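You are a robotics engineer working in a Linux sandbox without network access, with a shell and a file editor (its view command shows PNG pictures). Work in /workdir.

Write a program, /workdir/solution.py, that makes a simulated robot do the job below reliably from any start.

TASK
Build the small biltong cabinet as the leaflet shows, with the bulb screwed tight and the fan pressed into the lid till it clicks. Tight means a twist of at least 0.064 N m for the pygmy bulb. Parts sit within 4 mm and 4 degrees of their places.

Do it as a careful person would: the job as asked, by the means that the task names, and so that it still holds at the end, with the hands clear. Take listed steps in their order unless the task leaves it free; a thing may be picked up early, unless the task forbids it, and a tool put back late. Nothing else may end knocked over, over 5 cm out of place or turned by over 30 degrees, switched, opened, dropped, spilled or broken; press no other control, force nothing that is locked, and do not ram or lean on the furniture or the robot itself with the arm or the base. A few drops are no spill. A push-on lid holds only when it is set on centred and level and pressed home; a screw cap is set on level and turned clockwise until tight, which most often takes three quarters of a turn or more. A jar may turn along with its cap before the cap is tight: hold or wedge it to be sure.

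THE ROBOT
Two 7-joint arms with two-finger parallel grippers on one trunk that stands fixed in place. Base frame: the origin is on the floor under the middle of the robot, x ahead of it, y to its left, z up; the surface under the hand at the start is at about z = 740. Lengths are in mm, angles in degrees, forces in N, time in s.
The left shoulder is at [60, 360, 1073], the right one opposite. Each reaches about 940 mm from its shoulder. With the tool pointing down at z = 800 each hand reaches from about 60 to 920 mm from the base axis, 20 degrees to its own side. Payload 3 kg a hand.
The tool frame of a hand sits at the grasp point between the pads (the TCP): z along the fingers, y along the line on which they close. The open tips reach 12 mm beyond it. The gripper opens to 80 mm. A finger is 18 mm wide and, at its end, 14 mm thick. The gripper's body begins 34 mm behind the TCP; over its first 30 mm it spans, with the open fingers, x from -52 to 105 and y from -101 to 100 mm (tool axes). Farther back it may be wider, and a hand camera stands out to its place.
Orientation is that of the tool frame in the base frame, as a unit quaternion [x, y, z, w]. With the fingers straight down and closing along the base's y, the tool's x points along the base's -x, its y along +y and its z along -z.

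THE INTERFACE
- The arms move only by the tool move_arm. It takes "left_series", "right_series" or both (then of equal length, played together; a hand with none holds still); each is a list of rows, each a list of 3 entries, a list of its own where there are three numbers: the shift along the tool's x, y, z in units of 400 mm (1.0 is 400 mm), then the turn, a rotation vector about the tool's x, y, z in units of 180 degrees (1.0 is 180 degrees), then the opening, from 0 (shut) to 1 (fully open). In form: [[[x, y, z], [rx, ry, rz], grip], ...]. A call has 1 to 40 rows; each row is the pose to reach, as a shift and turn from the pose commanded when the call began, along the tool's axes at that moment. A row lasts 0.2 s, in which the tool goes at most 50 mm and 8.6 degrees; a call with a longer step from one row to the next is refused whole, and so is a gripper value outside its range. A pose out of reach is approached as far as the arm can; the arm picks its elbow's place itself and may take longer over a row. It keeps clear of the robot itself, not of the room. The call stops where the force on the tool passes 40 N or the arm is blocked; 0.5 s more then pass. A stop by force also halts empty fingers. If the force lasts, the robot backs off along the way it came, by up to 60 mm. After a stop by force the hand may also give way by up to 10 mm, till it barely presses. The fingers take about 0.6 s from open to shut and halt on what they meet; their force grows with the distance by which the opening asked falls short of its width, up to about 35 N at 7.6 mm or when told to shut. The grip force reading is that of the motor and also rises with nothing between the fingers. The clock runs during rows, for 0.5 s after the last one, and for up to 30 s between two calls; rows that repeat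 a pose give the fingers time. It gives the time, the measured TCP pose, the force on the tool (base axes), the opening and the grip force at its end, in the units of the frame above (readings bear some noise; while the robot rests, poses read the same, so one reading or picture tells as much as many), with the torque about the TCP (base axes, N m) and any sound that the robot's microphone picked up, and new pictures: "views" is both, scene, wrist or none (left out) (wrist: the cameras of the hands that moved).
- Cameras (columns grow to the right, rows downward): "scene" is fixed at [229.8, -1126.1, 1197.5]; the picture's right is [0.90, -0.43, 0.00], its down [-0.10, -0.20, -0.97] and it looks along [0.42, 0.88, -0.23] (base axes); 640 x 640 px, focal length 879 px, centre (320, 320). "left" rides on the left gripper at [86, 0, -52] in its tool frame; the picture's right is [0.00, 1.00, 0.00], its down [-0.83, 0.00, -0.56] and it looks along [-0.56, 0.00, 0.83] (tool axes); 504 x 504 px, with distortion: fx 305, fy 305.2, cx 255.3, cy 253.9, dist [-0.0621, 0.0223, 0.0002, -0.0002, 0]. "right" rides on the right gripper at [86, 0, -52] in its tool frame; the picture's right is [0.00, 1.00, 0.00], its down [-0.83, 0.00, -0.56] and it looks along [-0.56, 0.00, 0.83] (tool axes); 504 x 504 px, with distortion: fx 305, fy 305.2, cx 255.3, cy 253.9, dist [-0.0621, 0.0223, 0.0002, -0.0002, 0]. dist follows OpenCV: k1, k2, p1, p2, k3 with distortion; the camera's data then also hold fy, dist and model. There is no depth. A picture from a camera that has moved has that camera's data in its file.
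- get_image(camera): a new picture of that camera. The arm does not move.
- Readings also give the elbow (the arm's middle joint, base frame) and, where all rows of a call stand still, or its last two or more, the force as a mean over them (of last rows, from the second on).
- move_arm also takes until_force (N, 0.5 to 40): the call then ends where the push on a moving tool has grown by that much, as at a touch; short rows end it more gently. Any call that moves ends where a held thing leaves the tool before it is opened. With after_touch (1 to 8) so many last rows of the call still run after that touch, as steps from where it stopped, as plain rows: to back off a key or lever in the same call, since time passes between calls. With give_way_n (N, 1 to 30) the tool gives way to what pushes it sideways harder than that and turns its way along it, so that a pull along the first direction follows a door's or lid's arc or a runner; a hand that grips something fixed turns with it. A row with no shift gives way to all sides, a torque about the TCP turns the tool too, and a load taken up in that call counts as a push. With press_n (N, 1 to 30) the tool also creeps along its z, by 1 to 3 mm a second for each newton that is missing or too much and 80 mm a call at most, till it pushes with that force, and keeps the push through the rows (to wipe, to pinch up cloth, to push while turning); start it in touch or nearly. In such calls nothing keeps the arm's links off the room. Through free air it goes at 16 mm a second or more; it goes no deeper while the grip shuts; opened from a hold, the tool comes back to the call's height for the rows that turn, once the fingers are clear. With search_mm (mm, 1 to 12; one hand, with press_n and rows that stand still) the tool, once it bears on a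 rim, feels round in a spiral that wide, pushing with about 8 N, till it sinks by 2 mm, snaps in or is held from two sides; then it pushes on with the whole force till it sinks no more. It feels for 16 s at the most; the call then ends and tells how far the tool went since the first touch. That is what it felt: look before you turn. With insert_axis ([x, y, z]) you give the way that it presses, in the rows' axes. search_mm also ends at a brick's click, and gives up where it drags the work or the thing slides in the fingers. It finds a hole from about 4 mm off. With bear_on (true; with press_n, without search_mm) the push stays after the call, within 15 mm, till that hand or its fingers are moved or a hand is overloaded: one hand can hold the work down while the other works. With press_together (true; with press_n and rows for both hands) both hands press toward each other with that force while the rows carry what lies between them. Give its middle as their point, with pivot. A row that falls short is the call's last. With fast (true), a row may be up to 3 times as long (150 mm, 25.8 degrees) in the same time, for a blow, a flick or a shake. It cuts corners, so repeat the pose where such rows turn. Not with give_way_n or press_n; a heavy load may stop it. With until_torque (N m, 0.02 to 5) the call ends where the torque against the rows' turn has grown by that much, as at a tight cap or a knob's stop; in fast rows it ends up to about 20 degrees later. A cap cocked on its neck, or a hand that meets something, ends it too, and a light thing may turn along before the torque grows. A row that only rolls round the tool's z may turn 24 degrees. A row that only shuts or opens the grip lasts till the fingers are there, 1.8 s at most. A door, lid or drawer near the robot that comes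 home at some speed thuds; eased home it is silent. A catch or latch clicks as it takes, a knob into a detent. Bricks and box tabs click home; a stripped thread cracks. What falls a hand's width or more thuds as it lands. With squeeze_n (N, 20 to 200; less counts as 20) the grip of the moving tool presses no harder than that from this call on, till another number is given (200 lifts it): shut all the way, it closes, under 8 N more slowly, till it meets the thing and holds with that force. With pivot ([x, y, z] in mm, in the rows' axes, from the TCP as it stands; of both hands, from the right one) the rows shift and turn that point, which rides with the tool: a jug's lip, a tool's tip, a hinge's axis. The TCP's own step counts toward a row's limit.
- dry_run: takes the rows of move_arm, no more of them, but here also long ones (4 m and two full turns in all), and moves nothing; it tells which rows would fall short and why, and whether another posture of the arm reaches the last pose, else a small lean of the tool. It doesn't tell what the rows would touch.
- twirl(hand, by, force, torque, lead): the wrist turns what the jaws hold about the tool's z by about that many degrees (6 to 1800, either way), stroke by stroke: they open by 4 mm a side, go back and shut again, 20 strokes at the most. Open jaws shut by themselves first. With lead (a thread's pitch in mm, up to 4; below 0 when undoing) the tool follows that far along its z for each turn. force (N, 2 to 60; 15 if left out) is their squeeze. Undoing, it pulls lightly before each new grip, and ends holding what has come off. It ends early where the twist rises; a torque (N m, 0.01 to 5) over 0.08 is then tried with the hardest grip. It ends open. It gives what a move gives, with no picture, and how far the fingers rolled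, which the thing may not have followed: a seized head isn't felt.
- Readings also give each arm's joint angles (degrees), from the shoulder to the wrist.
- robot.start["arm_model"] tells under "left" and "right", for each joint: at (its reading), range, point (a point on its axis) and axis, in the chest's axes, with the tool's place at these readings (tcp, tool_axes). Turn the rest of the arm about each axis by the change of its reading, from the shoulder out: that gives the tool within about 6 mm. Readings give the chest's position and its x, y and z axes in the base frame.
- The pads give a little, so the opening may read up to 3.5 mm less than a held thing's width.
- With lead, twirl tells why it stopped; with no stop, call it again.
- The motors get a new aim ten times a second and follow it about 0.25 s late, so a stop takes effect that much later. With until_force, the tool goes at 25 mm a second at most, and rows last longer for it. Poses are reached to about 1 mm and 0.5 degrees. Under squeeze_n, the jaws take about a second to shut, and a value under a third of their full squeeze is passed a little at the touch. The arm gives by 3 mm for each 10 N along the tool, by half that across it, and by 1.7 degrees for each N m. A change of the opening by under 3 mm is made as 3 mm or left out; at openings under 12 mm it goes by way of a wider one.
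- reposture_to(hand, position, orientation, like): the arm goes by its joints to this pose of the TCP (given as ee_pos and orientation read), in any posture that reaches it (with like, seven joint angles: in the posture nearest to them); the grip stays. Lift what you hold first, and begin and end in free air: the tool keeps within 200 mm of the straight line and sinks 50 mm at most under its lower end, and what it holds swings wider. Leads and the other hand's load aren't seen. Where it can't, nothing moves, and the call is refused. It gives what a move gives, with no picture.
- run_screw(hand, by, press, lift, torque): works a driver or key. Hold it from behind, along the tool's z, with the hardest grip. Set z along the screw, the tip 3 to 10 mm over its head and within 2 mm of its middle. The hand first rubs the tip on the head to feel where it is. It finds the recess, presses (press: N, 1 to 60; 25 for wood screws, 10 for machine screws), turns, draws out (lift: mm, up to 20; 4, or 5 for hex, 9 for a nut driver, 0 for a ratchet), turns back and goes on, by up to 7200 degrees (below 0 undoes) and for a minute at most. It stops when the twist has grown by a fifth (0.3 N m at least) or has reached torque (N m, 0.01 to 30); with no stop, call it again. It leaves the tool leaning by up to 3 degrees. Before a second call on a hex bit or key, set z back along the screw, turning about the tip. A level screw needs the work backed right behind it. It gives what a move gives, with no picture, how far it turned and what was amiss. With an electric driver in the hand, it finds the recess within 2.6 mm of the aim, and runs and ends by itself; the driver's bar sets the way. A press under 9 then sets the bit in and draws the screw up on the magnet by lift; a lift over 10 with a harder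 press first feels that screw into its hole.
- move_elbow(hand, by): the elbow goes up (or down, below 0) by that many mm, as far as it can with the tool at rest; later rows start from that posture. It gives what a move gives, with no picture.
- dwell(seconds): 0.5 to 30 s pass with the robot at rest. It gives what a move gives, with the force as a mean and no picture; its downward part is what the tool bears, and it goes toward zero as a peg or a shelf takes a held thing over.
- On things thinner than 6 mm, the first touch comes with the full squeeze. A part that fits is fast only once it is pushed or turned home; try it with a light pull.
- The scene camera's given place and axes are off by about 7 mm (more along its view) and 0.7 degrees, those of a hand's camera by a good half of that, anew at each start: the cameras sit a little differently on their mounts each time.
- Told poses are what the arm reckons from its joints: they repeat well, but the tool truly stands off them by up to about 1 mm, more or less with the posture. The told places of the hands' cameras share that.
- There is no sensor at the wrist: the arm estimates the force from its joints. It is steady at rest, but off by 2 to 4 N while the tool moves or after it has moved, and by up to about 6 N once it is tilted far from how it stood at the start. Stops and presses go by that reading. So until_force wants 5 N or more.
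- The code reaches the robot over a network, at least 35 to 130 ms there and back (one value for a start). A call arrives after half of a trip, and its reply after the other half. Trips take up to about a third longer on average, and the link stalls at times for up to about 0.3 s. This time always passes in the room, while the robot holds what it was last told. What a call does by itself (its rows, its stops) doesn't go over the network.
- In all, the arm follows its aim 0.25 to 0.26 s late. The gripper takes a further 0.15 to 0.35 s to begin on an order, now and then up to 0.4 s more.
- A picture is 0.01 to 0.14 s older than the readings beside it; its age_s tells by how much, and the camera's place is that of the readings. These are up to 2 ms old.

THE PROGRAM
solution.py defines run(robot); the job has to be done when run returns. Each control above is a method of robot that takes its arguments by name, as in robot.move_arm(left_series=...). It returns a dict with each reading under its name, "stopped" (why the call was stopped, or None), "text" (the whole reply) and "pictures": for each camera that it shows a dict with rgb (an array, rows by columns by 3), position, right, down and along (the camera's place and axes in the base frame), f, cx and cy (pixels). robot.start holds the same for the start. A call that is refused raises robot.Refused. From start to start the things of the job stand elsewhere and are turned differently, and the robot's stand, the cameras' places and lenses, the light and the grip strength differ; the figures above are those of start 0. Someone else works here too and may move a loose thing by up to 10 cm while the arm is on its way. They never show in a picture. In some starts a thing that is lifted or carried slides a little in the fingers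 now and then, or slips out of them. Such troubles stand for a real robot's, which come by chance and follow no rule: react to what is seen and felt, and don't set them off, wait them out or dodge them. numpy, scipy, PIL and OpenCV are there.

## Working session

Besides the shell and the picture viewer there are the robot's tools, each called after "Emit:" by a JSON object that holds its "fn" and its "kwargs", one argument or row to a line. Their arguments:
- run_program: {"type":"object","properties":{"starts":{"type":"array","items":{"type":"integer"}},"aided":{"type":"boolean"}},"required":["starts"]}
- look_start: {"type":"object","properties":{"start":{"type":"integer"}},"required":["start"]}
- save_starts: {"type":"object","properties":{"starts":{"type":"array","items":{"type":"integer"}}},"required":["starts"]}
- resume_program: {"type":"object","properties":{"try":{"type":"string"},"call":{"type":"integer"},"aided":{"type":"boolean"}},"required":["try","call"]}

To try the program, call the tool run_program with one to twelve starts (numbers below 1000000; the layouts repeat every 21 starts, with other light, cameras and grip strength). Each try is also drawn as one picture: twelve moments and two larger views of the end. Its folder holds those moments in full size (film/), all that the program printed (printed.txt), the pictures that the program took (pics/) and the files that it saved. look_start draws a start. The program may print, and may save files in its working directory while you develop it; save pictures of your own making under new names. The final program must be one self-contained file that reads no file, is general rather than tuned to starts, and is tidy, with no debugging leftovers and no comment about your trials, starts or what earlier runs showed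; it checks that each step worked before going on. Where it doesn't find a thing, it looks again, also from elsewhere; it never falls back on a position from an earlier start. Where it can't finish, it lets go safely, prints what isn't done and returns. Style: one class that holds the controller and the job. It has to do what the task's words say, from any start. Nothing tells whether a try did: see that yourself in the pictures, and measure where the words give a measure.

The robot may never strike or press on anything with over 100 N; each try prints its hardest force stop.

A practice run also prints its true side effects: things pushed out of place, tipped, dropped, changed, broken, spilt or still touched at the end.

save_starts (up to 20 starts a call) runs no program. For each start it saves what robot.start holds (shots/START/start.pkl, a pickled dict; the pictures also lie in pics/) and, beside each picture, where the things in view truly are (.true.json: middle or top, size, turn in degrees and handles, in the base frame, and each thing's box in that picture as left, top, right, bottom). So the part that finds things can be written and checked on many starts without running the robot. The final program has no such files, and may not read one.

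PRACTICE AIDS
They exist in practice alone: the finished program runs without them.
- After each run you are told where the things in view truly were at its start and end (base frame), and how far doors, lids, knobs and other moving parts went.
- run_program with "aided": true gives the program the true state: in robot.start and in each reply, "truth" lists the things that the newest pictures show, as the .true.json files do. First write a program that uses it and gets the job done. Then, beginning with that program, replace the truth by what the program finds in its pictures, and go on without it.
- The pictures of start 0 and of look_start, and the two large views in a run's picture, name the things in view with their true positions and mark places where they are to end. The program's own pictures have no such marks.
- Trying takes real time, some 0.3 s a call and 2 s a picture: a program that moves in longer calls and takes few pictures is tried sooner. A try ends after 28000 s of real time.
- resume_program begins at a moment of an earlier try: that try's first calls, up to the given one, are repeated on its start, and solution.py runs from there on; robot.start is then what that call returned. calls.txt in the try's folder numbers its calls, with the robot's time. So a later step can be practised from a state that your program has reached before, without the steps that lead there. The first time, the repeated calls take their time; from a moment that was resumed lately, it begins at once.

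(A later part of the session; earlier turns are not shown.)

```bash
cd /workdir; head -c 29000 src/5_job.py
```

```text
    # ------------------------------------------------------------------ finding the parts

    def missing(self, part):
        """How many of a kind are neither built in nor known to lie somewhere."""
        needed = sum(name == part.name for name, _, _ in STEPS) or 1
        return needed - sum(other is part for other, _ in self.loose + self.built)

    def scan(self, views, parts):
        """Note the missing parts that the pictures show where nothing else is known to be, the surest first."""
        hits = [(quality - part.sure, view, part, pose) for view in views for part in parts if self.missing(part)
                for pose, quality in self.search(view, part, TABLE + part.rest, self.missing(part))]
        for margin, view, part, pose in sorted(hits, key=lambda hit: -hit[0]):
            if margin > -0.15 and self.missing(part) and self.is_vacant(part, pose):
                pose, quality = self.fit_resting(view, part, pose, 12, 2)
                if quality * self.prominence(view, part, pose) > part.sure and self.is_vacant(part, pose):
                    self.loose.append((part, pose))

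    def is_vacant(self, part, pose, touching=False):
        """Whether a part at a pose keeps clear of all known things, or at least does no more than touch them."""
        shrink, margin, share = (0.4, -1, 0.3) if touching else (0, 6, 0.1)
        bulk = self.apply(pose, part.bulk + shrink * (part.box[:3, 3] - part.bulk))
        return all(np.mean(self.outside(at @ other.box, bulk) < max(margin, 7 - min(other.size[:2]))) < share
                   for other, at in self.things())

    def sweep(self, stations):
        views = []
        for hand, position, heading, pitch in stations:
            self.travel(hand, self.frame(position) @ self.attitude(heading, pitch))
            views.append(self.look(hand))
        return views

    def survey(self):
        """Sweep over the table, from other sides each time, till no part is missing."""
        parts = [self.parts[name] for name in HANDLING]
        for stations in SWEEPS:
            if any(self.missing(part) for part in parts):
                self.scan(self.sweep(stations), parts)
        self.racks = [(part.rack, pose) for part, pose in self.loose if part.rack]

    def views_round(self, target, distance):
        hand = "left" if target[1] > 60 else "right"
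        self.opening[hand] = 80
        return [self.view_from(hand, target, distance, turn) for turn in (-70, 0, 70)]

    def lookouts(self, part):
        """Pictures in which to search for a stray part, and the height at which: about where it was last, on top of the
        cabinet, and all over the table."""
        last = self.lost.get(part.name)
        places = [] if last is None else [((*self.centre(part, last)[:2], TABLE + 30), TABLE)]
        if not self.missing_in_cabinet("post"):
            top = self.apply(self.cabinet, (0, 0, self.parts["frame"].top))
            above = last is not None and self.outside(self.cabinet @ self.box((-80, -105, 150), (80, 105, 500)), last[:3, 3]) < 0
            places.insert(0 if above else 1, (top, top[2]))
        for target, floor in places:
            yield self.views_round(target, 340 if floor == TABLE else 260), floor
        for stations in SWEEPS:
            yield self.sweep(stations), TABLE

    def recover(self, part):
        """Find a part that has gone astray, however it lies. A doubtful find counts only once there is no clear one."""
        last, tried, finds = self.lost.get(part.name), [], [(0.8 * part.sure, None)]
        for views, floor in self.lookouts(part):
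            standing = [pose for view in views for pose, _ in self.search(view, part, floor + part.rest)[:1]]
            hits = [self.fit_free(views, part, pose) for pose in standing + [last] * (last is not None)]
            hits = sorted(hits + self.search_fallen(views, part, floor), key=lambda hit: -hit[1])
            fresh = (guess for guess, quality in hits if quality > PLAUSIBLE and self.is_new_find(part, guess, tried))
            for guess in islice(fresh, 3):
                tried.append(guess)
                finds.append(self.confirm(part, guess))
                if finds[-1][0] > max(0.53, 0.9 * part.sure):
                    break
            else:
                continue
            break
        pose = max(finds, key=lambda find: find[0])[1]
        if pose is None:
            raise LookupError(f"no {part.name} is to be seen")
        self.loose.append((part, self.settled(part, pose)))
        self.lost.pop(part.name, None)

    def is_new_find(self, part, pose, tried):
        middle = self.centre(part, pose)
        return (middle[0] < WORKSPACE[0][1] + 20 and self.is_vacant(part, pose, touching=True)
                and all(norm(middle - self.centre(part, other)) > 8 for other in tried))

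    def confirm(self, part, guess):
        """Look closely at what may be the part, or the part another way round: how well it is borne out, and its pose."""
        views = self.views_round(self.centre(part, guess), 160 + part.radii.max())
        turns = [(0, 0, 0)] * 2 + [(0, 180, 0)] * 2 + {"clear panel": [(0, 90, 0)] * 2, "post": [(0, 0, 45)]}.get(part.name, [])
        pose, quality = max((self.fit_free(views, part, guess @ self.turned(part, turn)) for turn in turns),
                            key=lambda fit: fit[1])
        return quality * self.is_vacant(part, pose, touching=True), pose

    def settled(self, part, pose):
        """A measured pose, made level and set on the table where it is nearly so."""
        poses = [pose @ end for end in part.ends]
        if part.name == "rod" or not part.symmetry:
            poses = [pose @ self.frame(turn=np.eye(3)[0 if part.symmetry else 2] * turn) for turn in range(360)]
        pose = max(poses, key=lambda pose: pose[2, 2] + pose[2, 1] * (not part.symmetry))
        axis = np.abs(pose[2, :3]).argmax()
        tilt = np.degrees(np.cross(np.eye(3)[axis] * np.sign(pose[2, axis]), pose[2, :3]))
        if norm(tilt) < 4:
            pose = pose @ self.turned(part, -tilt)
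        gap = self.apply(pose, part.bulk)[:, 2].min() - TABLE
        return self.raised(pose, -gap * (gap < 3.5))

    def landmark(self):
        """What shows best of the cabinet as far as it is built, and its place in it."""
        places = {part.name: place for part, place in self.built}
        if "lid" in places:
            return self.parts["lid"], places["lid"]
        return self.parts["base" if self.missing_in_cabinet("post") else "frame"], np.eye(4)

    def missing_in_cabinet(self, name):
        return sum(step[0] == name for step in STEPS) - sum(part.name == name for part, _ in self.built)

    def see_cabinet(self, view):
        """Measure anew where the cabinet stands. Tells whether the picture shows it about where it was."""
        part, place = self.landmark()
        pose, quality = self.fit_resting(view, part, self.cabinet @ place, 7, 3)
        if quality > 0.8 * part.sure:
            self.cabinet = pose @ inv(place)
        return quality > 0.8 * part.sure

    def find_cabinet(self, hand):
        """Look at the cabinet from above, from several sides if need be, and search for it if it was moved."""
        part, place = self.landmark()
        for turn in (0, 50, -50):
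            view = self.view_from(hand, self.apply(self.cabinet @ place, (0, 0, part.top)), 250, turn)
            if self.see_cabinet(view):
                return
            built, self.built = self.built, []
            hits = self.search(view, part, (self.cabinet @ place)[2, 3])
            self.built = built
            for pose, quality in hits[:1]:
                if quality > part.sure:
                    self.cabinet = self.nearest_turn(part, pose, self.cabinet @ place) @ inv(place)
                    return
        raise RuntimeError("the cabinet is not to be seen")

    def nearest_turn(self, part, pose, wanted):
        """Of the poses that look the same, the one that is turned most like the wanted one."""
        turn = self.yaw_of(inv(pose) @ wanted)
        return pose @ self.frame(turn=(0, 0, turn - self.wrapped(turn, part.symmetry or 1e-3)))

    def calibrate(self, hand):
        """Find how a camera truly sits on its mount, from views of the base and of the hand's own pads."""
        base, views = self.parts["base"], []
        self.opening[hand] = 80
        self.find_cabinet(hand)
        for distance, heading, pitch, roll in CALIBRATION_VIEWS:
            attitude = self.attitude(self.bearing(hand, self.cabinet) + heading, pitch, roll)
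            pose = self.aimed(hand, self.apply(self.cabinet, (0, 0, base.top)), distance, attitude)
            if self.room(hand, pose, self.obstacles(self.things())) > 30:
                self.go(hand, pose)
                views.append(self.look(hand))
        spread = np.array([10, 10, 2, 0, 0, 3, 8, 8, 8, 1.5, 1.5, 1.5])
        shape = self.moved(self.cabinet, base.shape)
        sights = [(view, shape, self.screens(view, base, self.cabinet), True) for view in views]
        x = self.refine(sights, self.cabinet, spread, (8, 5, 3, 2), np.zeros(12))
        sights += [(view, self.moved(view.tool, self.pad_borders(hand)), [], False) for view in views[:4]]
        x = self.refine(sights, self.cabinet, spread, (6, 4, 3, 2, 1.5), x)
        pose, rough = self.cabinet @ self.frame(x[:3], x[3:6]), self.mount_error[hand]
        self.mount_error[hand] = rough @ self.frame(x[6:9], x[9:])
        if min(self.quality([view], base, pose) for view in views) < PLAUSIBLE:
            self.mount_error[hand] = rough
            raise RuntimeError("the pictures of the base disagree")
        self.cabinet = pose

    # ------------------------------------------------------------------ picking up and letting go

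    def grips(self, part, stray):
        """How a part may be gripped: the spot, the hand as it comes and once the part has yielded, the jaws, a cost."""
        (offset, height, _), (axis, most), (width, opening, _) = part.grip, part.lean, part.jaws
        for lean in np.linspace(-most, most, 2 * (most // 3) + 1):
            pitch, roll = lean * axis, lean * (1 - axis)
            yield (-offset, 0, height), self.attitude(0, pitch, roll), self.attitude(0, pitch), opening, 2 * abs(roll), False
        twists = np.unique(np.outer((-1, 0, 1), part.yielding), axis=0)
        for spot, pitch, twist, skew in product(part.spare_spots * stray, range(-150, 151, 10), twists, (0, -SKEW, SKEW)):
            coming = self.frame(turn=twist) @ self.attitude(0, pitch) @ self.frame(turn=(0, 0, skew))
            cost = 0.6 * abs(pitch + 10) + 0.2 * norm(np.subtract(spot, part.spare_spots[0])) + norm(twist) + abs(skew)
            opening = min(80, width + 9 + 0.25 * norm(twist) + 0.55 * abs(skew))
            yield spot, coming, self.attitude(0, pitch), opening, 20 + cost, True

    def grasps(self, part, pose):
        """The ways to take a part that are within an arm's range, each with its cost."""
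        rounds = [self.frame(turn=(0, 0, heading)) for heading in range(0, 360, part.grip[2])]
        for spot, coming, shut, opening, cost, spare in self.grips(part, not self.is_laid_out(part, pose)):
            fingers = self.apply(self.finger_box(opening), CORNERS)
            for end, pivot in product(part.ends, rounds @ self.frame(spot)):
                tool = pose @ end @ pivot @ coming
                if tool[2, 2] > (-0.4 if spare else 0.1):
                    continue
                depth = TABLE + 0.5 - self.apply(tool, fingers)[:, 2].min()
                back = max(4 * spare, depth / -tool[2, 2] if tool[2, 2] < -0.4 else 0)
                if back > 9.5:
                    continue
                back = self.frame((0, 0, -back))
                for hand in SHOULDER:
                    foreign = 8 * part.hands.index(hand) if hand in part.hands else 15 if spare else 150
                    strain = self.strain(hand, tool @ back, part.heading)
                    if strain < np.inf:
                        yield SimpleNamespace(part=part, hand=hand, tool=end @ pivot @ coming @ back, opening=opening,
                                              held=inv(pivot @ shut @ back), pivot=inv(shut @ back), spare=spare,
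                                              cost=cost + foreign + strain)

    def choose_grasp(self, part, pose):
        """The easiest way to take a part that keeps clear of the other things; None if there is none."""
        others, racks, own = (self.obstacles(things) for things in (self.things(), self.racks, [(part, pose)]))
        best = SimpleNamespace(cost=1e3)
        for way in sorted(self.grasps(part, pose), key=lambda way: way.cost):
            tool, fingers = pose @ way.tool, self.finger_box(way.opening)
            if way.cost > best.cost:
                break
            gap = self.outside(tool @ fingers, others).min() + 1
            for points, allowance in ((own, 4), (others, -3)):
                gap = min(gap, self.room(way.hand, tool, points) + allowance) if gap > 0 else gap
            if gap > 0:
                way.cost += 2 * max(0, 15 - gap) + 60 * (gap < 4) + 8 * max(0, -self.room(way.hand, tool, racks, fingers))
                if way.cost < best.cost and (self.is_laid_out(part, pose) or self.gets_to(way.hand, tool)):
                    best = way
        return best if best.cost < 1e3 else None

    def gets_to(self, hand, tool):
        """Whether the arm can come down from aloft to a leaning tool pose."""
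        state = self.split(hand, tool)
        if norm(state[3:5]) < 25:
            return True
        aloft = self.in_reach(hand, self.frame((*state[:2], TRAVEL_HEIGHT)) @ self.attitude(state[5]))
        return self.can_follow(hand, self.path(hand, aloft, 100)[::-4][::-1] + [tool @ self.frame((0, 0, -45)), tool])

    def standoff(self, part):
        """How far from its grasp the hand stands to see a part whole."""
        return max(part.top - part.grip[1], 0) + 55 + 0.5 * norm(part.size[:2])

    def next_loose(self, part):
        """The pose of the loose part of a kind to take next: a stray one first, and else the nearest."""
        if part.name in self.lost or not any(other is part for other, _ in self.loose):
            self.recover(part)
        ranks = {k: (self.is_laid_out(part, pose), norm(pose[:3, 3] - SHOULDER[part.hands[0]]))
                 for k, (other, pose) in enumerate(self.loose) if other is part}
        return self.loose.pop(min(ranks, key=ranks.get))[1]

    def is_laid_out(self, part, pose):
        return self.is_upright(pose) and abs(pose[2, 3] - TABLE - part.rest) < 4

    def see_loose(self, view, part, pose):
        """A closer measurement of a loose part. From afar, a post's turn can hardly be told; nor edge on, a panel's end."""
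        turns = (0, 12, -12, 24, -24, 36, -36) if part.name == "post" else [0]
        shift = (2.5 if "panel" in part.name else 15, 15)
        fits = [self.fit_resting(view, part, pose @ self.frame(turn=(0, 0, turn)), shift, 7) for turn in turns]
        return max(fits, key=lambda fit: fit[1])

    def fetch(self, part):
        """Get a part into a hand the way it is fitted, standing it up or drawing it out first if it has fallen."""
        missed = np.zeros(3)
        for _ in range(14):
            pose = self.lost[part.name] = self.next_loose(part)
            way, middle = self.choose_grasp(part, pose), self.centre(part, pose)
            wedged = norm(middle - missed) < 5 and not self.is_laid_out(part, pose)
            if (wedged or not way) and self.slide_out(part, pose):
                missed = np.zeros(3)
            elif not way:
                raise LookupError(f"the {part.name} can't be reached")
            elif not self.pick(way, pose):
                missed = middle
            elif way.spare:
                self.free_hands()
            else:
                return
        raise LookupError(f"the {part.name} can't be taken")

    def pick(self, way, pose):
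        """Pick up a part, looking before the hand goes down and again before it shuts. Tells whether it is held."""
        hand, part, stands = way.hand, way.part, self.is_upright(pose)
        (width, _, squeeze), self.opening[hand] = part.jaws, way.opening
        back = way.tool @ self.frame((0, 0, -self.standoff(part) if stands else -45))
        self.travel(hand, pose @ back)
        if stands:
            view, expected = self.look(hand), pose
            pose, quality = self.see_loose(view, part, expected)
            if quality < 0.7 * part.sure:
                return self.look_again(view, part)
            if norm(self.turn_of(inv(expected) @ pose)) > 8:
                self.loose.append((part, pose))
                del self.lost[part.name]
                return False
            self.go(hand, self.in_reach(hand, pose @ back))
        if self.close_in(way, pose):
            self.set_jaws(hand, 0, squeeze_n=squeeze)
            if abs(self.width[hand] - width) < 3:
                self.load, way.origin = way, pose if stands and not way.spare else None
                del self.lost[part.name]
                self.go(hand, self.raised(self.tool[hand], 40), 15)
                return True
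            self.set_jaws(hand, way.opening)
        self.go(hand, self.in_reach(hand, pose @ back), 20)
        return False

    def look_again(self, view, part):
        """A part that is not where it was may stand elsewhere in the same picture."""
        known = len(self.loose)
        self.scan([view] * (part.rest == 0), [part])
        if len(self.loose) > known:
            del self.lost[part.name]
        return False

    def way_out(self, part, pose):
        """The level shift that brings a part furthest into the open and within reach; lengthwise if it could roll."""
        bulk, boxes = self.apply(pose, part.bulk), [at @ thing.box for thing, at in self.things() + self.racks]
        axis = pose[:2, 0 if part.name == "rod" else 2]
        rolls = (part.name == "rod" or not part.symmetry) and norm(axis) > 0.5
        merits = [(-np.inf, np.zeros(3))]
        for angle in np.arctan2(*axis[::-1]) + np.radians((-8, 0, 8, 172, 180, 188) if rolls else range(0, 360, 30)):
            shifts = np.outer(range(0, 91, 10), (np.cos(angle), np.sin(angle), 0))
            gaps = [min(bulk[:, 0].min() + shift[0] - TABLE_EDGE, *(self.outside(box, bulk + shift).min() for box in boxes))
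                    for shift in shifts]
            for shift, gap in takewhile(lambda step: step[1] > min(gaps[0], 0) - 3, zip(shifts[1:], gaps[1:])):
                above = self.frame(bulk.mean(0) + shift) @ FINGERS_DOWN
                beyond = min(self.overreach(hand, above) for hand in SHOULDER)
                merits.append((min(gap, 35) - max(0, beyond + 15) - 0.05 * norm(shift), shift))
        return max(merits, key=lambda merit: merit[0])[1]

    def drag_plan(self, part, pose):
        """The moves by which to draw a part out, and the spots where the fingertips may press on it.

        A panel goes to the clearing, and once it lies flat there, on to the table's edge."""
        middle = self.centre(part, pose)
        if "panel" not in part.name or abs(pose[2, 1]) < 0.5:
            spots = middle + np.outer((0, -0.6, 0.6), pose[:3, :3] @ max(part.box[:3, :3], key=norm))
            return [self.frame(self.way_out(part, pose))], spots
        way = np.r_[CLEARING - middle[:2], 0]
        if middle[2] > TABLE + 5 or norm(way) > 95:
            spots = self.apply(pose, list(product((0, -30, 30), [0], (84, 50, 118, 20, 148))))
            return [self.frame(way * min(1, 160 / norm(way)))], spots
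        turn = self.wrapped(OVERHANG[1] - np.degrees(np.arctan2(pose[1, 2], pose[0, 2])), 360 / len(part.ends))
        stops = (CLEARING, 0), (CLEARING, turn), (OVERHANG[0], turn)
        return [self.frame((*place, middle[2]), (0, 0, turn)) @ self.frame(-middle) for place, turn in stops], [middle]

    def slide_out(self, part, pose):
        """Draw a part that can't be gripped along under the fingertips. Tells whether the hand has room for that."""
        moves, spots = self.drag_plan(part, pose)
        middle, bulk, is_panel = self.centre(part, pose), self.apply(pose, part.bulk), "panel" in part.name
        options = []
        for spot, hand, heading, pitch in product(spots, SHOULDER, range(0, 360, 10), (0, -20, 20, 40)):
            top = bulk[norm((bulk - spot)[:, :2], axis=1) < 10, 2].max(initial=spot[2])
            tool = self.frame((*spot[:2], top)) @ self.attitude(heading, pitch) @ self.frame((0, 0, -12))
            tools = [tool] + [move @ tool for move in moves]
            aslant = abs(tool[:3, 1] @ pose[:3, 1]) * is_panel
            cost = sum(self.strain(hand, tool, 0) for tool in tools) + 0.3 * norm(spot - middle) + 150 * aslant
            options += [(cost, hand, tools)] * (cost < np.inf)
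        points = self.obstacles(self.things())
        for _, hand, tools in sorted(options, key=lambda option: option[0]):
            if min(self.room(hand, tool, points) for tool in tools) > 8:
                self.opening[hand] = 44 * is_panel
                self.drag(hand, part, pose, tools)
                return True
        return False

    def drag(self, hand, part, pose, tools):
        """Press on a part at the first tool pose, and draw it along level through the others."""
        self.travel(hand, self.raised(tools[0], 25))
        if self.move(hand, self.raised(tools[0], -25), 2, until_force=6):
            grip = self.tool[hand]
            flat = self.centre(part, pose)[2] < TABLE + 5
            for tool in tools[1:]:
                goal = self.raised(tool, self.tool[hand][2, 3] - tool[2, 3])
                if self.move(hand, goal, 10 if flat else 2.5, press_n=10 if "panel" in part.name else 6):
                    break
            self.lost[part.name] = self.tool[hand] @ inv(grip) @ pose
        self.go(hand, self.raised(self.tool[hand], 40), 15)

    def close_in(self, way, pose):
        """Bring the open fingers round a part. Tells whether they got there and it still stands between them."""
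        hand, part, grasp = way.hand, way.part, pose @ way.tool
        self.move(hand, grasp @ self.frame((0, 0, -max(part.top - part.grip[1], 0) - 22)), 5, until_force=8)
        self.move(hand, grasp, 4, until_force=8)
        if norm(self.tool[hand][:3, 3] - grasp[:3, 3]) > 4:
            return False
        return part.rest > 0 or self.fit_resting(self.look(hand), part, pose, 4, 2)[1] > PLAUSIBLE

    def see_load(self, view):
        """Measure how the load lies in the fingers. The further it seems to have moved, the clearer that must be."""
        load, part, fits = self.load, self.load.part, []
        for guess, leeway, doubt in self.panel_guesses(view) if "panel" in part.name else self.slide_guesses():
            spread = np.array(part.play) * (1, 1, leeway, 1, leeway, 1)
            pose, quality = self.fit([view], part, guess, spread, view.tool @ load.pivot)
            fits.append((quality - doubt, pose))
        quality, pose = max(fits, key=lambda fit: fit[0])
        if quality > PLAUSIBLE:
            load.held = inv(view.tool) @ pose
        return quality > PLAUSIBLE

    def slide_guesses(self):
        """Where the load may have slid to, how loosely that is known, and how much it is doubted."""
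        part = self.load.part
        return [(self.raised(self.load_pose(), -slide), leeway, doubt)
                for slide, leeway, doubt in ((0, 1, 0), (5, 2.5, 0.05), (19, 5, 0.08))
                if slide < part.bulk[:, 2].max() - part.grip[1] + 15]

    def panel_guesses(self, view):
        """Where a held panel may have slid or swung to. Seen edge on, only the taper of its long edges tells."""
        part, pose, pivot = self.load.part, self.load_pose(), view.tool @ self.load.pivot
        sights = [(view, self.moved(pose, part.shape[np.abs(part.shape[:, 2, 1]) > 0.9]), view.gripper, True)]
        slid, swung = np.r_[0, 0.5, 25, 0.2, 0, 0.3, np.zeros(6)], np.r_[0, 0.5, 4, 0.2, 15, 0.3, np.zeros(6)]
        guesses = [(pose, 1, 0)]
        for spread, k, least, starts in ((slid, 2, 2, (0, -12, -24)), (swung, 4, SWUNG, (0, -8, 8))):
            for start in starts:
                x = self.refine(sights, pivot, spread, (5, 4, 3, 2, 2, 1.5, 1.5), start * np.eye(12)[k])
                if abs(x[k]) > least:
                    guess = pivot @ self.frame((0, 0, x[2]), (0, x[4], 0)) @ inv(pivot) @ pose
                    guesses.append((guess, 1, 0.03 * (abs(x[2]) > 4) + 0.03 * (abs(x[4]) > SWUNG)))
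        return guesses

    def has_swung(self):
        """Whether the load has turned in the fingers since it was last seen."""
        before = self.load.held
        self.see_load(self.look(self.load.hand))
        return norm(self.turn_of(inv(before) @ self.load.held)) > SWUNG

    def load_pose(self):
        return self.tool[self.load.hand] @ self.load.held

    def height_over(self, seat):
        return self.load_pose()[2, 3] - seat[2, 3]

    def sink(self, seat, height, force, step=1.5):
        """Lower the load to a height over its seat. Tells whether it touched something on the way."""
        hand, drop = self.load.hand, self.height_over(seat) - height
        return drop > 0 and self.move(hand, self.raised(self.tool[hand], -drop), step, until_force=force)

    def let_go(self):
        """Open, draw the fingers off, and rise to where the camera sees the part."""
        (hand, part, sideways), self.load = (self.load.hand, self.load.part, self.load.spare), None
        self.set_jaws(hand, part.jaws[1])
        if sideways:
            self.go(hand, self.tool[hand] @ self.frame((0, 0, -part.size[1] - 15)), 12)
        self.go(hand, self.raised(self.tool[hand], 35), 12)
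        self.go(hand, self.in_reach(hand, self.raised(self.tool[hand], self.standoff(part) - 35)))

    def lower_to(self, place):
        """Carry the load to a place and lower it till it rests. Tells whether it got all the way down."""
        load = self.load
        self.travel(load.hand, self.raised(place, 40) @ inv(load.held))
        self.see_load(self.look(load.hand))
        self.go(load.hand, self.raised(place, 40) @ inv(load.held), 15)
        for force in (7, 12):
            self.sink(place, 12, force, 4) or self.sink(place, -10, force)
            if self.height_over(place) < 12:
                return True
        return False

    def put_down(self, spot):
        """Stand the load at a spot of the table. Tells its pose."""
        place = self.easiest_turn(self.frame((*spot, TABLE)))
        if not self.lower_to(place):
            raise RuntimeError(f"something is in the way of the {self.load.part.name}")
        self.let_go()
        return place

    def free_hands(self):
        """Put a load down: back where it stood, in its rack or socket, or on free table and as upright as may be."""
        if not self.load:
            return
        part, origin = self.load.part, self.load.origin
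        homes = [pose for rack, pose in self.racks if rack is part.rack and part.name != "post" and self.is_vacant(part, pose)]
        if part.name == "bulb":
            homes = [self.raised(self.cabinet, STEPS[0][1][2] + part.stop)]
        place = self.easiest([turned for home in (homes if origin is None else [origin]) for turned in self.turns(home)])
        for tilt in part.tilts:
            place = self.easiest(*self.free_places(tilt)) if place is None else place
        if place is None:
            raise RuntimeError(f"there is no room for the {part.name}")
        stands = self.lower_to(place) and place[2, 2] > 0.99
        self.let_go()
        if stands:
            self.loose.append((part, place))
        else:
            self.lost[part.name] = place

    def free_places(self, tilt):
        """Poses of the load on free table, tilted so that the hand leans less, and what speaks against each."""
        part, tool = self.load.part, inv(self.load.held)
        rest = min((self.frame(turn=tool[:3, 1] * turn) for turn in (tilt, -tilt)), key=lambda rest: (rest @ tool)[2, 2])
        bulk = self.apply(rest, part.bulk)
        rest = self.frame((*-bulk.mean(0)[:2], TABLE - bulk[:, 2].min())) @ rest
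        points = self.obstacles(self.things() + self.racks)
        places, costs = [], []
        for spot in np.mgrid[575:900:30, -240:660:30, :1].reshape(3, -1).T:
            gap = norm((points - spot)[:, :2], axis=1).min() - np.ptp(bulk[:, :2], axis=0).max() / 2
            far = self.overreach(part.hands[0], self.frame(spot + (0, 0, TABLE + part.grip[1])) @ FINGERS_DOWN) > -15
            for yaw in range(0, 360, 20) if gap > 12 else ():
                places.append(self.frame(spot, (0, 0, yaw)) @ rest)
                costs.append(0.03 * norm((spot - self.load_pose()[:3, 3])[:2]) + max(0, 50 - gap) + 60 * far)
        return places, costs

    def easiest(self, places, costs=0):
        """Of the places for the load, the one that suits the arm best;
```

```bash
cd /workdir; tail -c +29001 src/5_job.py
```

```text
 None if it has no room or reach at any."""
        load, points = self.load, self.obstacles(self.things() + self.racks)
        tools = [place @ inv(load.held) for place in places]
        costs = np.add([self.strain(load.hand, tool, load.part.heading) for tool in tools], costs)
        roomy = (k for k in np.argsort(costs) if costs[k] < np.inf and self.room(load.hand, tools[k], points) > 4)
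        return next((places[k] for k in islice(roomy, 80) if self.gets_to(load.hand, self.raised(tools[k], -20))), None)

    def turns(self, place):
        """The ways round in which the load fits a place."""
        return [place @ self.frame(turn=(0, 0, turn)) for turn in range(0, 360, self.load.part.symmetry or 10)]

    def easiest_turn(self, place):
        easiest = self.easiest(self.turns(place))
        if easiest is None:
            raise RuntimeError(f"the {self.load.part.name} can't be brought to its place as it is held")
        return easiest

    # ------------------------------------------------------------------ fitting a part

    def between_supports(self, view, part, seat):
        """A seat, corrected by where the two posts or panels that take the part's ends truly stand."""
        kind, support = ("end panel", "end panel") if part.name == "rod" else ("post", "post top")
        poses = [pose for other, pose in self.things() if other.name == kind]
        poses = sorted(poses, key=lambda pose: norm(pose[:2, 3] - seat[:2, 3]))[:2]
        shifts = []
        for pose in poses:
            found, quality = self.fit([view], self.parts[support], pose, (2, 2, 0, 0, 0, 0))
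            shifts.append((found - pose)[:3, 3] * (quality > 0.8 * self.parts[support].sure))
        span = poses[1][:3, 3] - poses[0][:3, 3]
        turn = np.degrees(np.cross(span, shifts[1] - shifts[0])[2] / (span @ span))
        return self.frame(np.mean(shifts, axis=0)) @ seat @ self.frame(turn=(0, 0, turn))

    def inspect(self, place):
        """Carry the load to where the camera sees both it and the cabinet; measure both, and tell the seat."""
        load = self.load
        outward, up = load.part.overlook
        for _ in range(3):
            aside = self.frame(outward * self.unit(place[:3, 3] * (1, 1, 0)) + (0, 0, up))
            self.travel(load.hand, self.cabinet @ aside @ place @ inv(load.held))
            view = self.look(load.hand)
            if not self.see_load(view) and load.part.name == "bulb":
                raise RuntimeError("the bulb is askew in the fingers")
            if load.part.name == "lid":
                return self.cabinet @ place
            if self.see_cabinet(view):
                if load.part.name in ("end panel", "clear panel", "rod"):
                    return self.between_supports(view, load.part, self.cabinet @ place)
                return self.cabinet @ place
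            self.find_cabinet(load.hand)
        raise RuntimeError("the cabinet is hidden")

    def line_up(self, seat):
        """Bring the load true over its seat. Each correction ends going down, as the insertion will."""
        hand, part = self.load.hand, self.load.part
        over = self.raised(seat, part.rim + HOVER)
        self.go(hand, self.raised(over, max(0, self.height_over(over))) @ inv(self.load.held))
        self.go(hand, self.raised(over, 3) @ inv(self.load.held), 20)
        ends = np.array([(-1, 0, 0), (1, 0, 0)]) * part.size[0] * (part.symmetry > 0)
        for attempt in range(6):
            pose = self.load_pose()
            turn = self.turn_of(over @ inv(pose))
            if attempt and np.abs(self.apply(over, ends) - self.apply(pose, ends))[:, :2].max() < part.tolerance:
                return
            turn *= np.abs(turn) > (0.35, 0.35, 0.1 if part.symmetry else 5)
            goal = self.frame(over[:3, 3], turn) @ self.frame(-pose[:3, 3]) @ self.tool[hand]
            self.play(hand, [self.raised(goal, height) for height in (6, 10, 7, 4, 2, 0)])

    def engages(self, seat):
        """Lower the load past the rim of its seat. Tells whether it went in."""
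        load, part, is_panel = self.load, self.load.part, "panel" in self.load.part.name
        touched = self.sink(seat, part.rim - 6 - 3 * is_panel, 7)
        caught = self.height_over(seat) - part.rim
        if touched and caught > -2.5:  # the touch tells better than the eye how low it hangs in the fingers
            load.held = inv(self.tool[load.hand]) @ self.raised(self.load_pose(), -caught)
        if is_panel and self.has_swung():  # caught by one corner, it gives way without a push
            return False
        return caught < -2.5

    def slides_home(self, seat):
        """Lower an engaged load, with more force where it sticks. Tells whether it came to rest in its seat."""
        part = self.load.part
        for force in (8, 12, 18):
            touched = self.sink(seat, part.stop + 12, force, 4) or self.sink(seat, part.stop - 9, force)
            if self.height_over(seat) < part.stop + 3.5:
                return touched
        return self.height_over(seat) < part.rim / 2

    def set_in(self, place):
        """Set the load into its place, aiming anew and a little aside after each miss. Tells the seat."""
        hand, part = self.load.hand, self.load.part
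        seat = self.easiest_turn(self.cabinet @ place)
        if "panel" in part.name and self.load.origin is not None:
            for spot, pose in zip(LANE, (self.load_pose(), seat)):
                self.fly(hand, self.frame((*spot, self.load_pose()[2, 3]), self.turn_of(pose)) @ inv(self.load.held))
        place = inv(self.cabinet) @ seat
        for aside in ((0, 0), (0, 0), (1, 0), (-1, 0), (0, 1), (0, -1), (2, 0), (-2, 0), (0, 2), (0, -2)):
            seat = self.inspect(place)
            self.line_up(seat @ self.frame(1.5 * part.tolerance * np.array((*aside, 0))))
            if self.engages(seat) and self.slides_home(seat):
                return seat
            self.go(hand, self.raised(self.tool[hand], part.rim + 15 - self.height_over(seat)), 10)
        raise RuntimeError(f"the {part.name} doesn't go in")

    def screw_tight(self):
        """Turn the bulb in till a twist well over the one asked for no longer moves it."""
        load = self.load
        self.play(load.hand, [self.tool[load.hand]] * 3, press_n=6)
        self.load, tight = None, 0
        for _ in range(6):
            reply = self.call("twirl", hand=load.hand, by=90 if tight else 720, force=15, torque=0.15, lead=2.8)
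            tight = tight + 1 if "rose to the torque" in reply["text"] else 0
            if tight == 2 or "on nothing" in reply["text"]:
                break
        self.load = load
        return tight == 2

    def press_till_click(self, seat):
        for force in (14, 22, 30):
            if not self.clicked():
                self.sink(seat, -14, force)

    def clicked(self):
        return "snap" in self.sounds or "click" in self.sounds

    def press_from_above(self, hand, part, pose, force):
        """Push a part that stands in its place down with the shut fingertips."""
        self.set_jaws(hand, 0)
        above = self.frame(self.apply(pose, (0, 0, part.top + 22))) @ self.attitude(self.split(hand, self.tool[hand])[5])
        self.fly(hand, self.raised(above, 20))
        self.move(hand, self.raised(above, -32), 1.5, until_force=force)
        self.go(hand, self.in_reach(hand, self.raised(above, self.standoff(part) - 30)), 20)
        self.set_jaws(hand, part.jaws[1])

    def examine(self, hand, part, seat):
        """Look at a part that was let go, from more sides if it seems amiss: its pose, and how far off that is."""
        fits, place = [], inv(self.cabinet) @ seat
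        for turn in (0, 60, -60):
            view = self.view_from(hand, self.apply(seat, (0, 0, part.top)), 250, turn) if turn else self.look(hand)
            if turn and part.name != "lid" and self.see_cabinet(view):
                seat = self.cabinet @ place
            pose, quality = self.fit([view], part, seat, (3, 3, 10, 1, 1, 3))
            offset = norm(self.apply(pose, part.bulk) - self.apply(seat, part.bulk), axis=1).mean()
            if quality > max(PLAUSIBLE, 0.6 * part.sure):
                if offset < 4:
                    return pose, offset
                fits.append((quality, pose, offset))
        if not fits:
            self.lost[part.name] = seat
            raise RuntimeError(f"the {part.name} is not where it was put")
        return max(fits, key=lambda fit: fit[0])[1:]

    def install(self, part, place):
        """One of the leaflet's steps, checked by eye."""
        if part.name == "lid":
            self.find_cabinet(part.hands[0])
        self.fetch(part)
        hand, self.sounds = self.load.hand, ""
        seat = self.set_in(place)
        fast = True
        if part.name == "bulb":
            fast = self.screw_tight()
        if part.name == "fan":
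            self.press_till_click(seat)
        self.let_go()
        if part.name == "fan":
            if not self.clicked():
                self.press_from_above(hand, part, seat, 30)
            fast = self.clicked()
        pose, offset = self.examine(hand, part, seat)
        if offset > 4 and part.top > 100:
            self.press_from_above(hand, part, pose, 15)
            pose, offset = self.examine(hand, part, seat)
        if offset > 4 or not fast:
            self.loose.append((part, pose))
            raise RuntimeError(f"the {part.name} doesn't sit right")
        self.built.append((part, place))

    # ------------------------------------------------------------------ the job

    def clear_site(self, margin):
        """Put the fan aside if it lies within so much of the cabinet's site."""
        fan, site = self.parts["fan"], self.frame((*SITE, TABLE)) @ self.parts["base"].box
        if all(self.outside(site, pose[:3, 3]) < margin for part, pose in self.loose if part is fan):
            self.fetch(fan)
            self.loose.append((fan, self.put_down(SIDING)))

    def place_base(self):
        """Bring the base to the site, or back to it if someone has moved it."""
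        base = self.parts["base"]
        if self.built:
            if norm(self.cabinet[:2, 3] - SITE) < 12 and abs(self.wrapped(self.yaw_of(self.cabinet), 180)) < 8:
                return
            self.loose.append((self.built.pop()[0], self.cabinet))
        self.fetch(base)
        self.cabinet = self.nearest_turn(base, self.put_down(SITE), np.eye(4))
        self.built.append((base, np.eye(4)))

    def attempt(self, action, *arguments):
        """Carry out a step; after a setback, start it afresh."""
        for remaining in (4, 3, 2, 1, 0):
            try:
                self.free_hands()
                return action(*arguments)
            except RuntimeError as setback:
                print(f"Setback: {setback}.")
                if not remaining:
                    raise

    def withdraw(self):
        """Leave the hands empty and clear of the work, whatever has gone wrong."""
        for _ in range(3):
            try:
                self.free_hands()
                for hand in SHOULDER:
                    self.park(hand)
                return
            except RuntimeError as setback:
                print(f"Setback: {setback}.")
                if self.load:
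                    self.move(self.load.hand, self.raised(self.tool[self.load.hand], -200), 4, until_force=7)
                    self.let_go()

    def build(self):
        try:
            self.survey()
            self.attempt(self.clear_site, 40)
            self.attempt(self.place_base)
            for hand in SHOULDER:
                self.attempt(self.calibrate, hand)
                self.attempt(self.place_base)
            for name, position, turn in STEPS:
                if name == "post" and self.missing_in_cabinet(name) == len(SOCKETS):
                    self.attempt(self.clear_site, 150)  # the hand needs that much room beside the posts
                self.attempt(self.install, self.parts[name], self.frame(position, (0, 0, turn)))
            print("The cabinet is built.")
        except (RuntimeError, LookupError) as setback:
            left = (["base"] + [name for name, _, _ in STEPS])[len(self.built):]
            print(f"Stopped, as {setback}. Not done: {', '.join(left)}.")
        self.withdraw()


def run(robot):
    CabinetBuilder(robot).build()
```

```bash
cd /workdir/dev; cat ed.py; cat mk.sh; cat mkrig.sh; cat t33.py; cat t32.py; cat drops.py; cat sum.sh
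```

```text
import glob
def sub(a,b):
    hits=[f for f in sorted(glob.glob('/workdir/src/*.py')) if a in open(f).read()]
    assert len(hits)==1,(a,hits); s=open(hits[0]).read(); assert s.count(a)==1,(a,s.count(a)); open(hits[0],'w').write(s.replace(a,b))
def method(name,new):
    """replace a whole method by new text ('' deletes it)"""
    import re
    for f in sorted(glob.glob('/workdir/src/*.py')):
        s=open(f).read(); m=re.search(r'(    @staticmethod\n)?    def %s\(.*?(?=\n\n    [@d#]|\n\n\n|\n*\Z)'%name,s,re.S)
        if m:
            open(f,'w').write(s[:m.start()]+new.strip('\n')+s[m.end():] if new else s[:m.start()]+s[m.end()+2:]); return
    raise KeyError(name)
#!/bin/bash
cd /workdir; cat src/[1-5]_*.py > solution.py
[ "$1" = final ] || cat dev/harness.py >> solution.py
python3 -m py_compile solution.py && wc -l solution.py
#!/bin/bash
# usage: mkrig.sh "{'post':0.5}" upto
cd /workdir; dev/mk.sh; echo "DROP=$1; UPTO=${2:-99}" >> solution.py
from t32 import *
for a in (('032_start64',39,'bulb'),('032_start68',43,'shield'),('032_start70',52,'shield'),('032_start67',38,'bulb'),('032_start65',31,'bulb'),('032_start63',43,'shield'),('031_start44',41,'post')):
    B,part,pose=state(*a); t0=time.time(); w=B.choose_grasp(part,pose); print(a,B.centre(part,pose).round(),'%.1fs'%(time.time()-t0),w and (w.hand,B.split(w.hand,pose@w.tool).round(),round(w.cost),w.opening,B.split('left',inv(w.held))[3:5].round()),'way out',B.way_out(part,pose).round())
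    B.drag=lambda hand,part,pose,tools: print('    drag',hand,B.split(hand,tools[0]).round()); B.slide_out(part,pose)
    if w:
        B.load=w; w.origin=None; B.tool[w.hand]=pose@w.tool; t0=time.time(); B.let_go=lambda:0
        B.lower_to=lambda p: print('    put',B.centre(part,p).round(),'tilt %.0f'%np.degrees(np.arccos(min(1,p[2,2]))),B.split(w.hand,p@inv(w.held)).round(),'%.1fs'%(time.time()-t0)); B.free_hands()
from replay import *
def state(run,i,name):
    B=base(); v=load(B,run,i); part=B.parts[name]
    F=max([f for f in fits(run) if f[0]==i],key=lambda f:f[7]); pose=B.settled(part,F[6]); B.gets_to=lambda *a:True
    return B,part,pose
def why(B,part,pose,n=8):
    others, racks, own = (B.obstacles(t) for t in (B.things(), B.racks, [(part, pose)]))
    W=sorted(B.grasps(part,pose),key=lambda w:w.cost); print(part.name,B.centre(part,pose).round(),'axis',pose[:3,2].round(2),len(W),'finite',sum(w.cost<1e3 for w in W)); R=[]
    for w in W:
        if w.cost>1e3: break
        t=pose@w.tool; f=B.finger_box(w.opening); R.append((min(B.room(w.hand,t,own)+4,B.room(w.hand,t,others)-5,B.clearance(t,[f],others)+3),w,t,f))
    for g,w,t,f in sorted(R,key=lambda r:-r[0])[:n]: print('  ',w.hand,B.split(w.hand,t).round(),'c %.0f own %.0f oth %.0f fing %.0f rack %.0f'%(w.cost,B.room(w.hand,t,own),B.room(w.hand,t,others),B.clearance(t,[f],others),B.room(w.hand,t,racks,f)))
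if __name__=='__main__':
    for a in (('032_start64',39,'bulb'),('032_start68',43,'shield'),('032_start70',52,'shield'),('032_start67',38,'bulb')): why(*state(*a),3)
    B,part,pose=state('032_start65',31,'bulb'); w=B.choose_grasp(part,pose); B.load=w; w.origin=None; B.tool[w.hand]=pose@w.tool
    P,c=B.free_places(90); print(len(P)); pts=B.obstacles(B.things()+B.racks)
    for p in P[:200:40]: t=p@inv(w.held); print(B.split(w.hand,t).round(),B.strain(w.hand,t,0),B.room(w.hand,t,pts))
import sys,glob,re
for d in sorted(glob.glob(f'/workdir/runs/{sys.argv[1]}_start*')):
    L=open(d+'/log.txt').read().split('\n'); print('##',d.split('/')[-1],[l for l in L if l][-1][:70])
    steps='\n'.join(L).split('\n== ')
    for st in steps:
        if not re.search('Setback|Stopped, as (?!END)|Error|SWUNG|pick failed',st): continue
        out=[]
        for l in st.split('\n'):
            l=re.sub(r'\s+',' ',l).replace('[ ','[').replace('. ',' ').replace('.]',']')
            if m:=re.match(r' FUSE \D+(\d+)',l): out.append('f'+m[1])
            elif m:=re.match(r' FELL .*bottom (\d+)\S* (.*) scene',l): out.append('FELL z%s %s'%(m[1],re.sub(r'\.0|[ \[\]]','',m[2])))
            elif m:=re.match(r' v(\d+) confirm (\S+) q (.*) (True|False)',l): out.append(f'v{m[1]}c{m[2]}{max(map(float,m[3].split())):.2f}{m[4][0]}')
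            elif m:=re.match(r' grasp \D+ (l|r)\w+ \[(.*?)\] cost (\d+).*?(REGRIP|$)',l):
                a=[float(x) for x in m[2].split()]; out.append(f"G{m[1]}{(a[3]**2+a[4]**2)**.5:.0f}/c{m[3]}{'R' if m[4] else ''}")
            elif m:=re.match(r' lower_to \D+ (\S+) tool \[(.*)\]',l):
                a=[float(x) for x in m[2].split()]; out.append(f"put{m[1]}{(a[3]**2+a[4]**2)**.5:.0f}")
            elif 'slid' in l and '->' in l: out.append('drag')
            elif 'no grasp' in l: out.append('nograsp')
            elif 'pick failed' in l or 'SWUNG' in l or 'REPOSTURE' in l: out.append(l.strip()[:20])
            elif l.startswith('Setback') and 'slipped' not in l: out.append('!'+l[9:60])
            elif 'STOP' in l and 'left the tool' not in l: out.append('STOP'+l.split('STOP')[1][:50])
            elif 'STOP' in l and 'rig' not in l: out.append('REALSLIP')
            elif 'Error' in l: out.append(l[:150])
        print('  ',st.split('\n')[0].split('real=')[1].split(' J ')[0].split(' ',1)[1].replace('install ',''),':',' '.join(out)[:int(sys.argv[2]) if len(sys.argv)>2 else 420])
#!/bin/bash
# usage: sum.sh runnumber
for d in /workdir/runs/$1_start*; do echo "## $(basename $d): $(tail -1 $d/log.txt | cut -c1-110)"; grep -E "Setback|FELL|HEARD|STOP|DRIFT|scan:$" $d/log.txt | grep -v "HEARD snap" | cut -c1-170 | sed 's/  */ /g' | uniq | head -${2:-12}; done
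```

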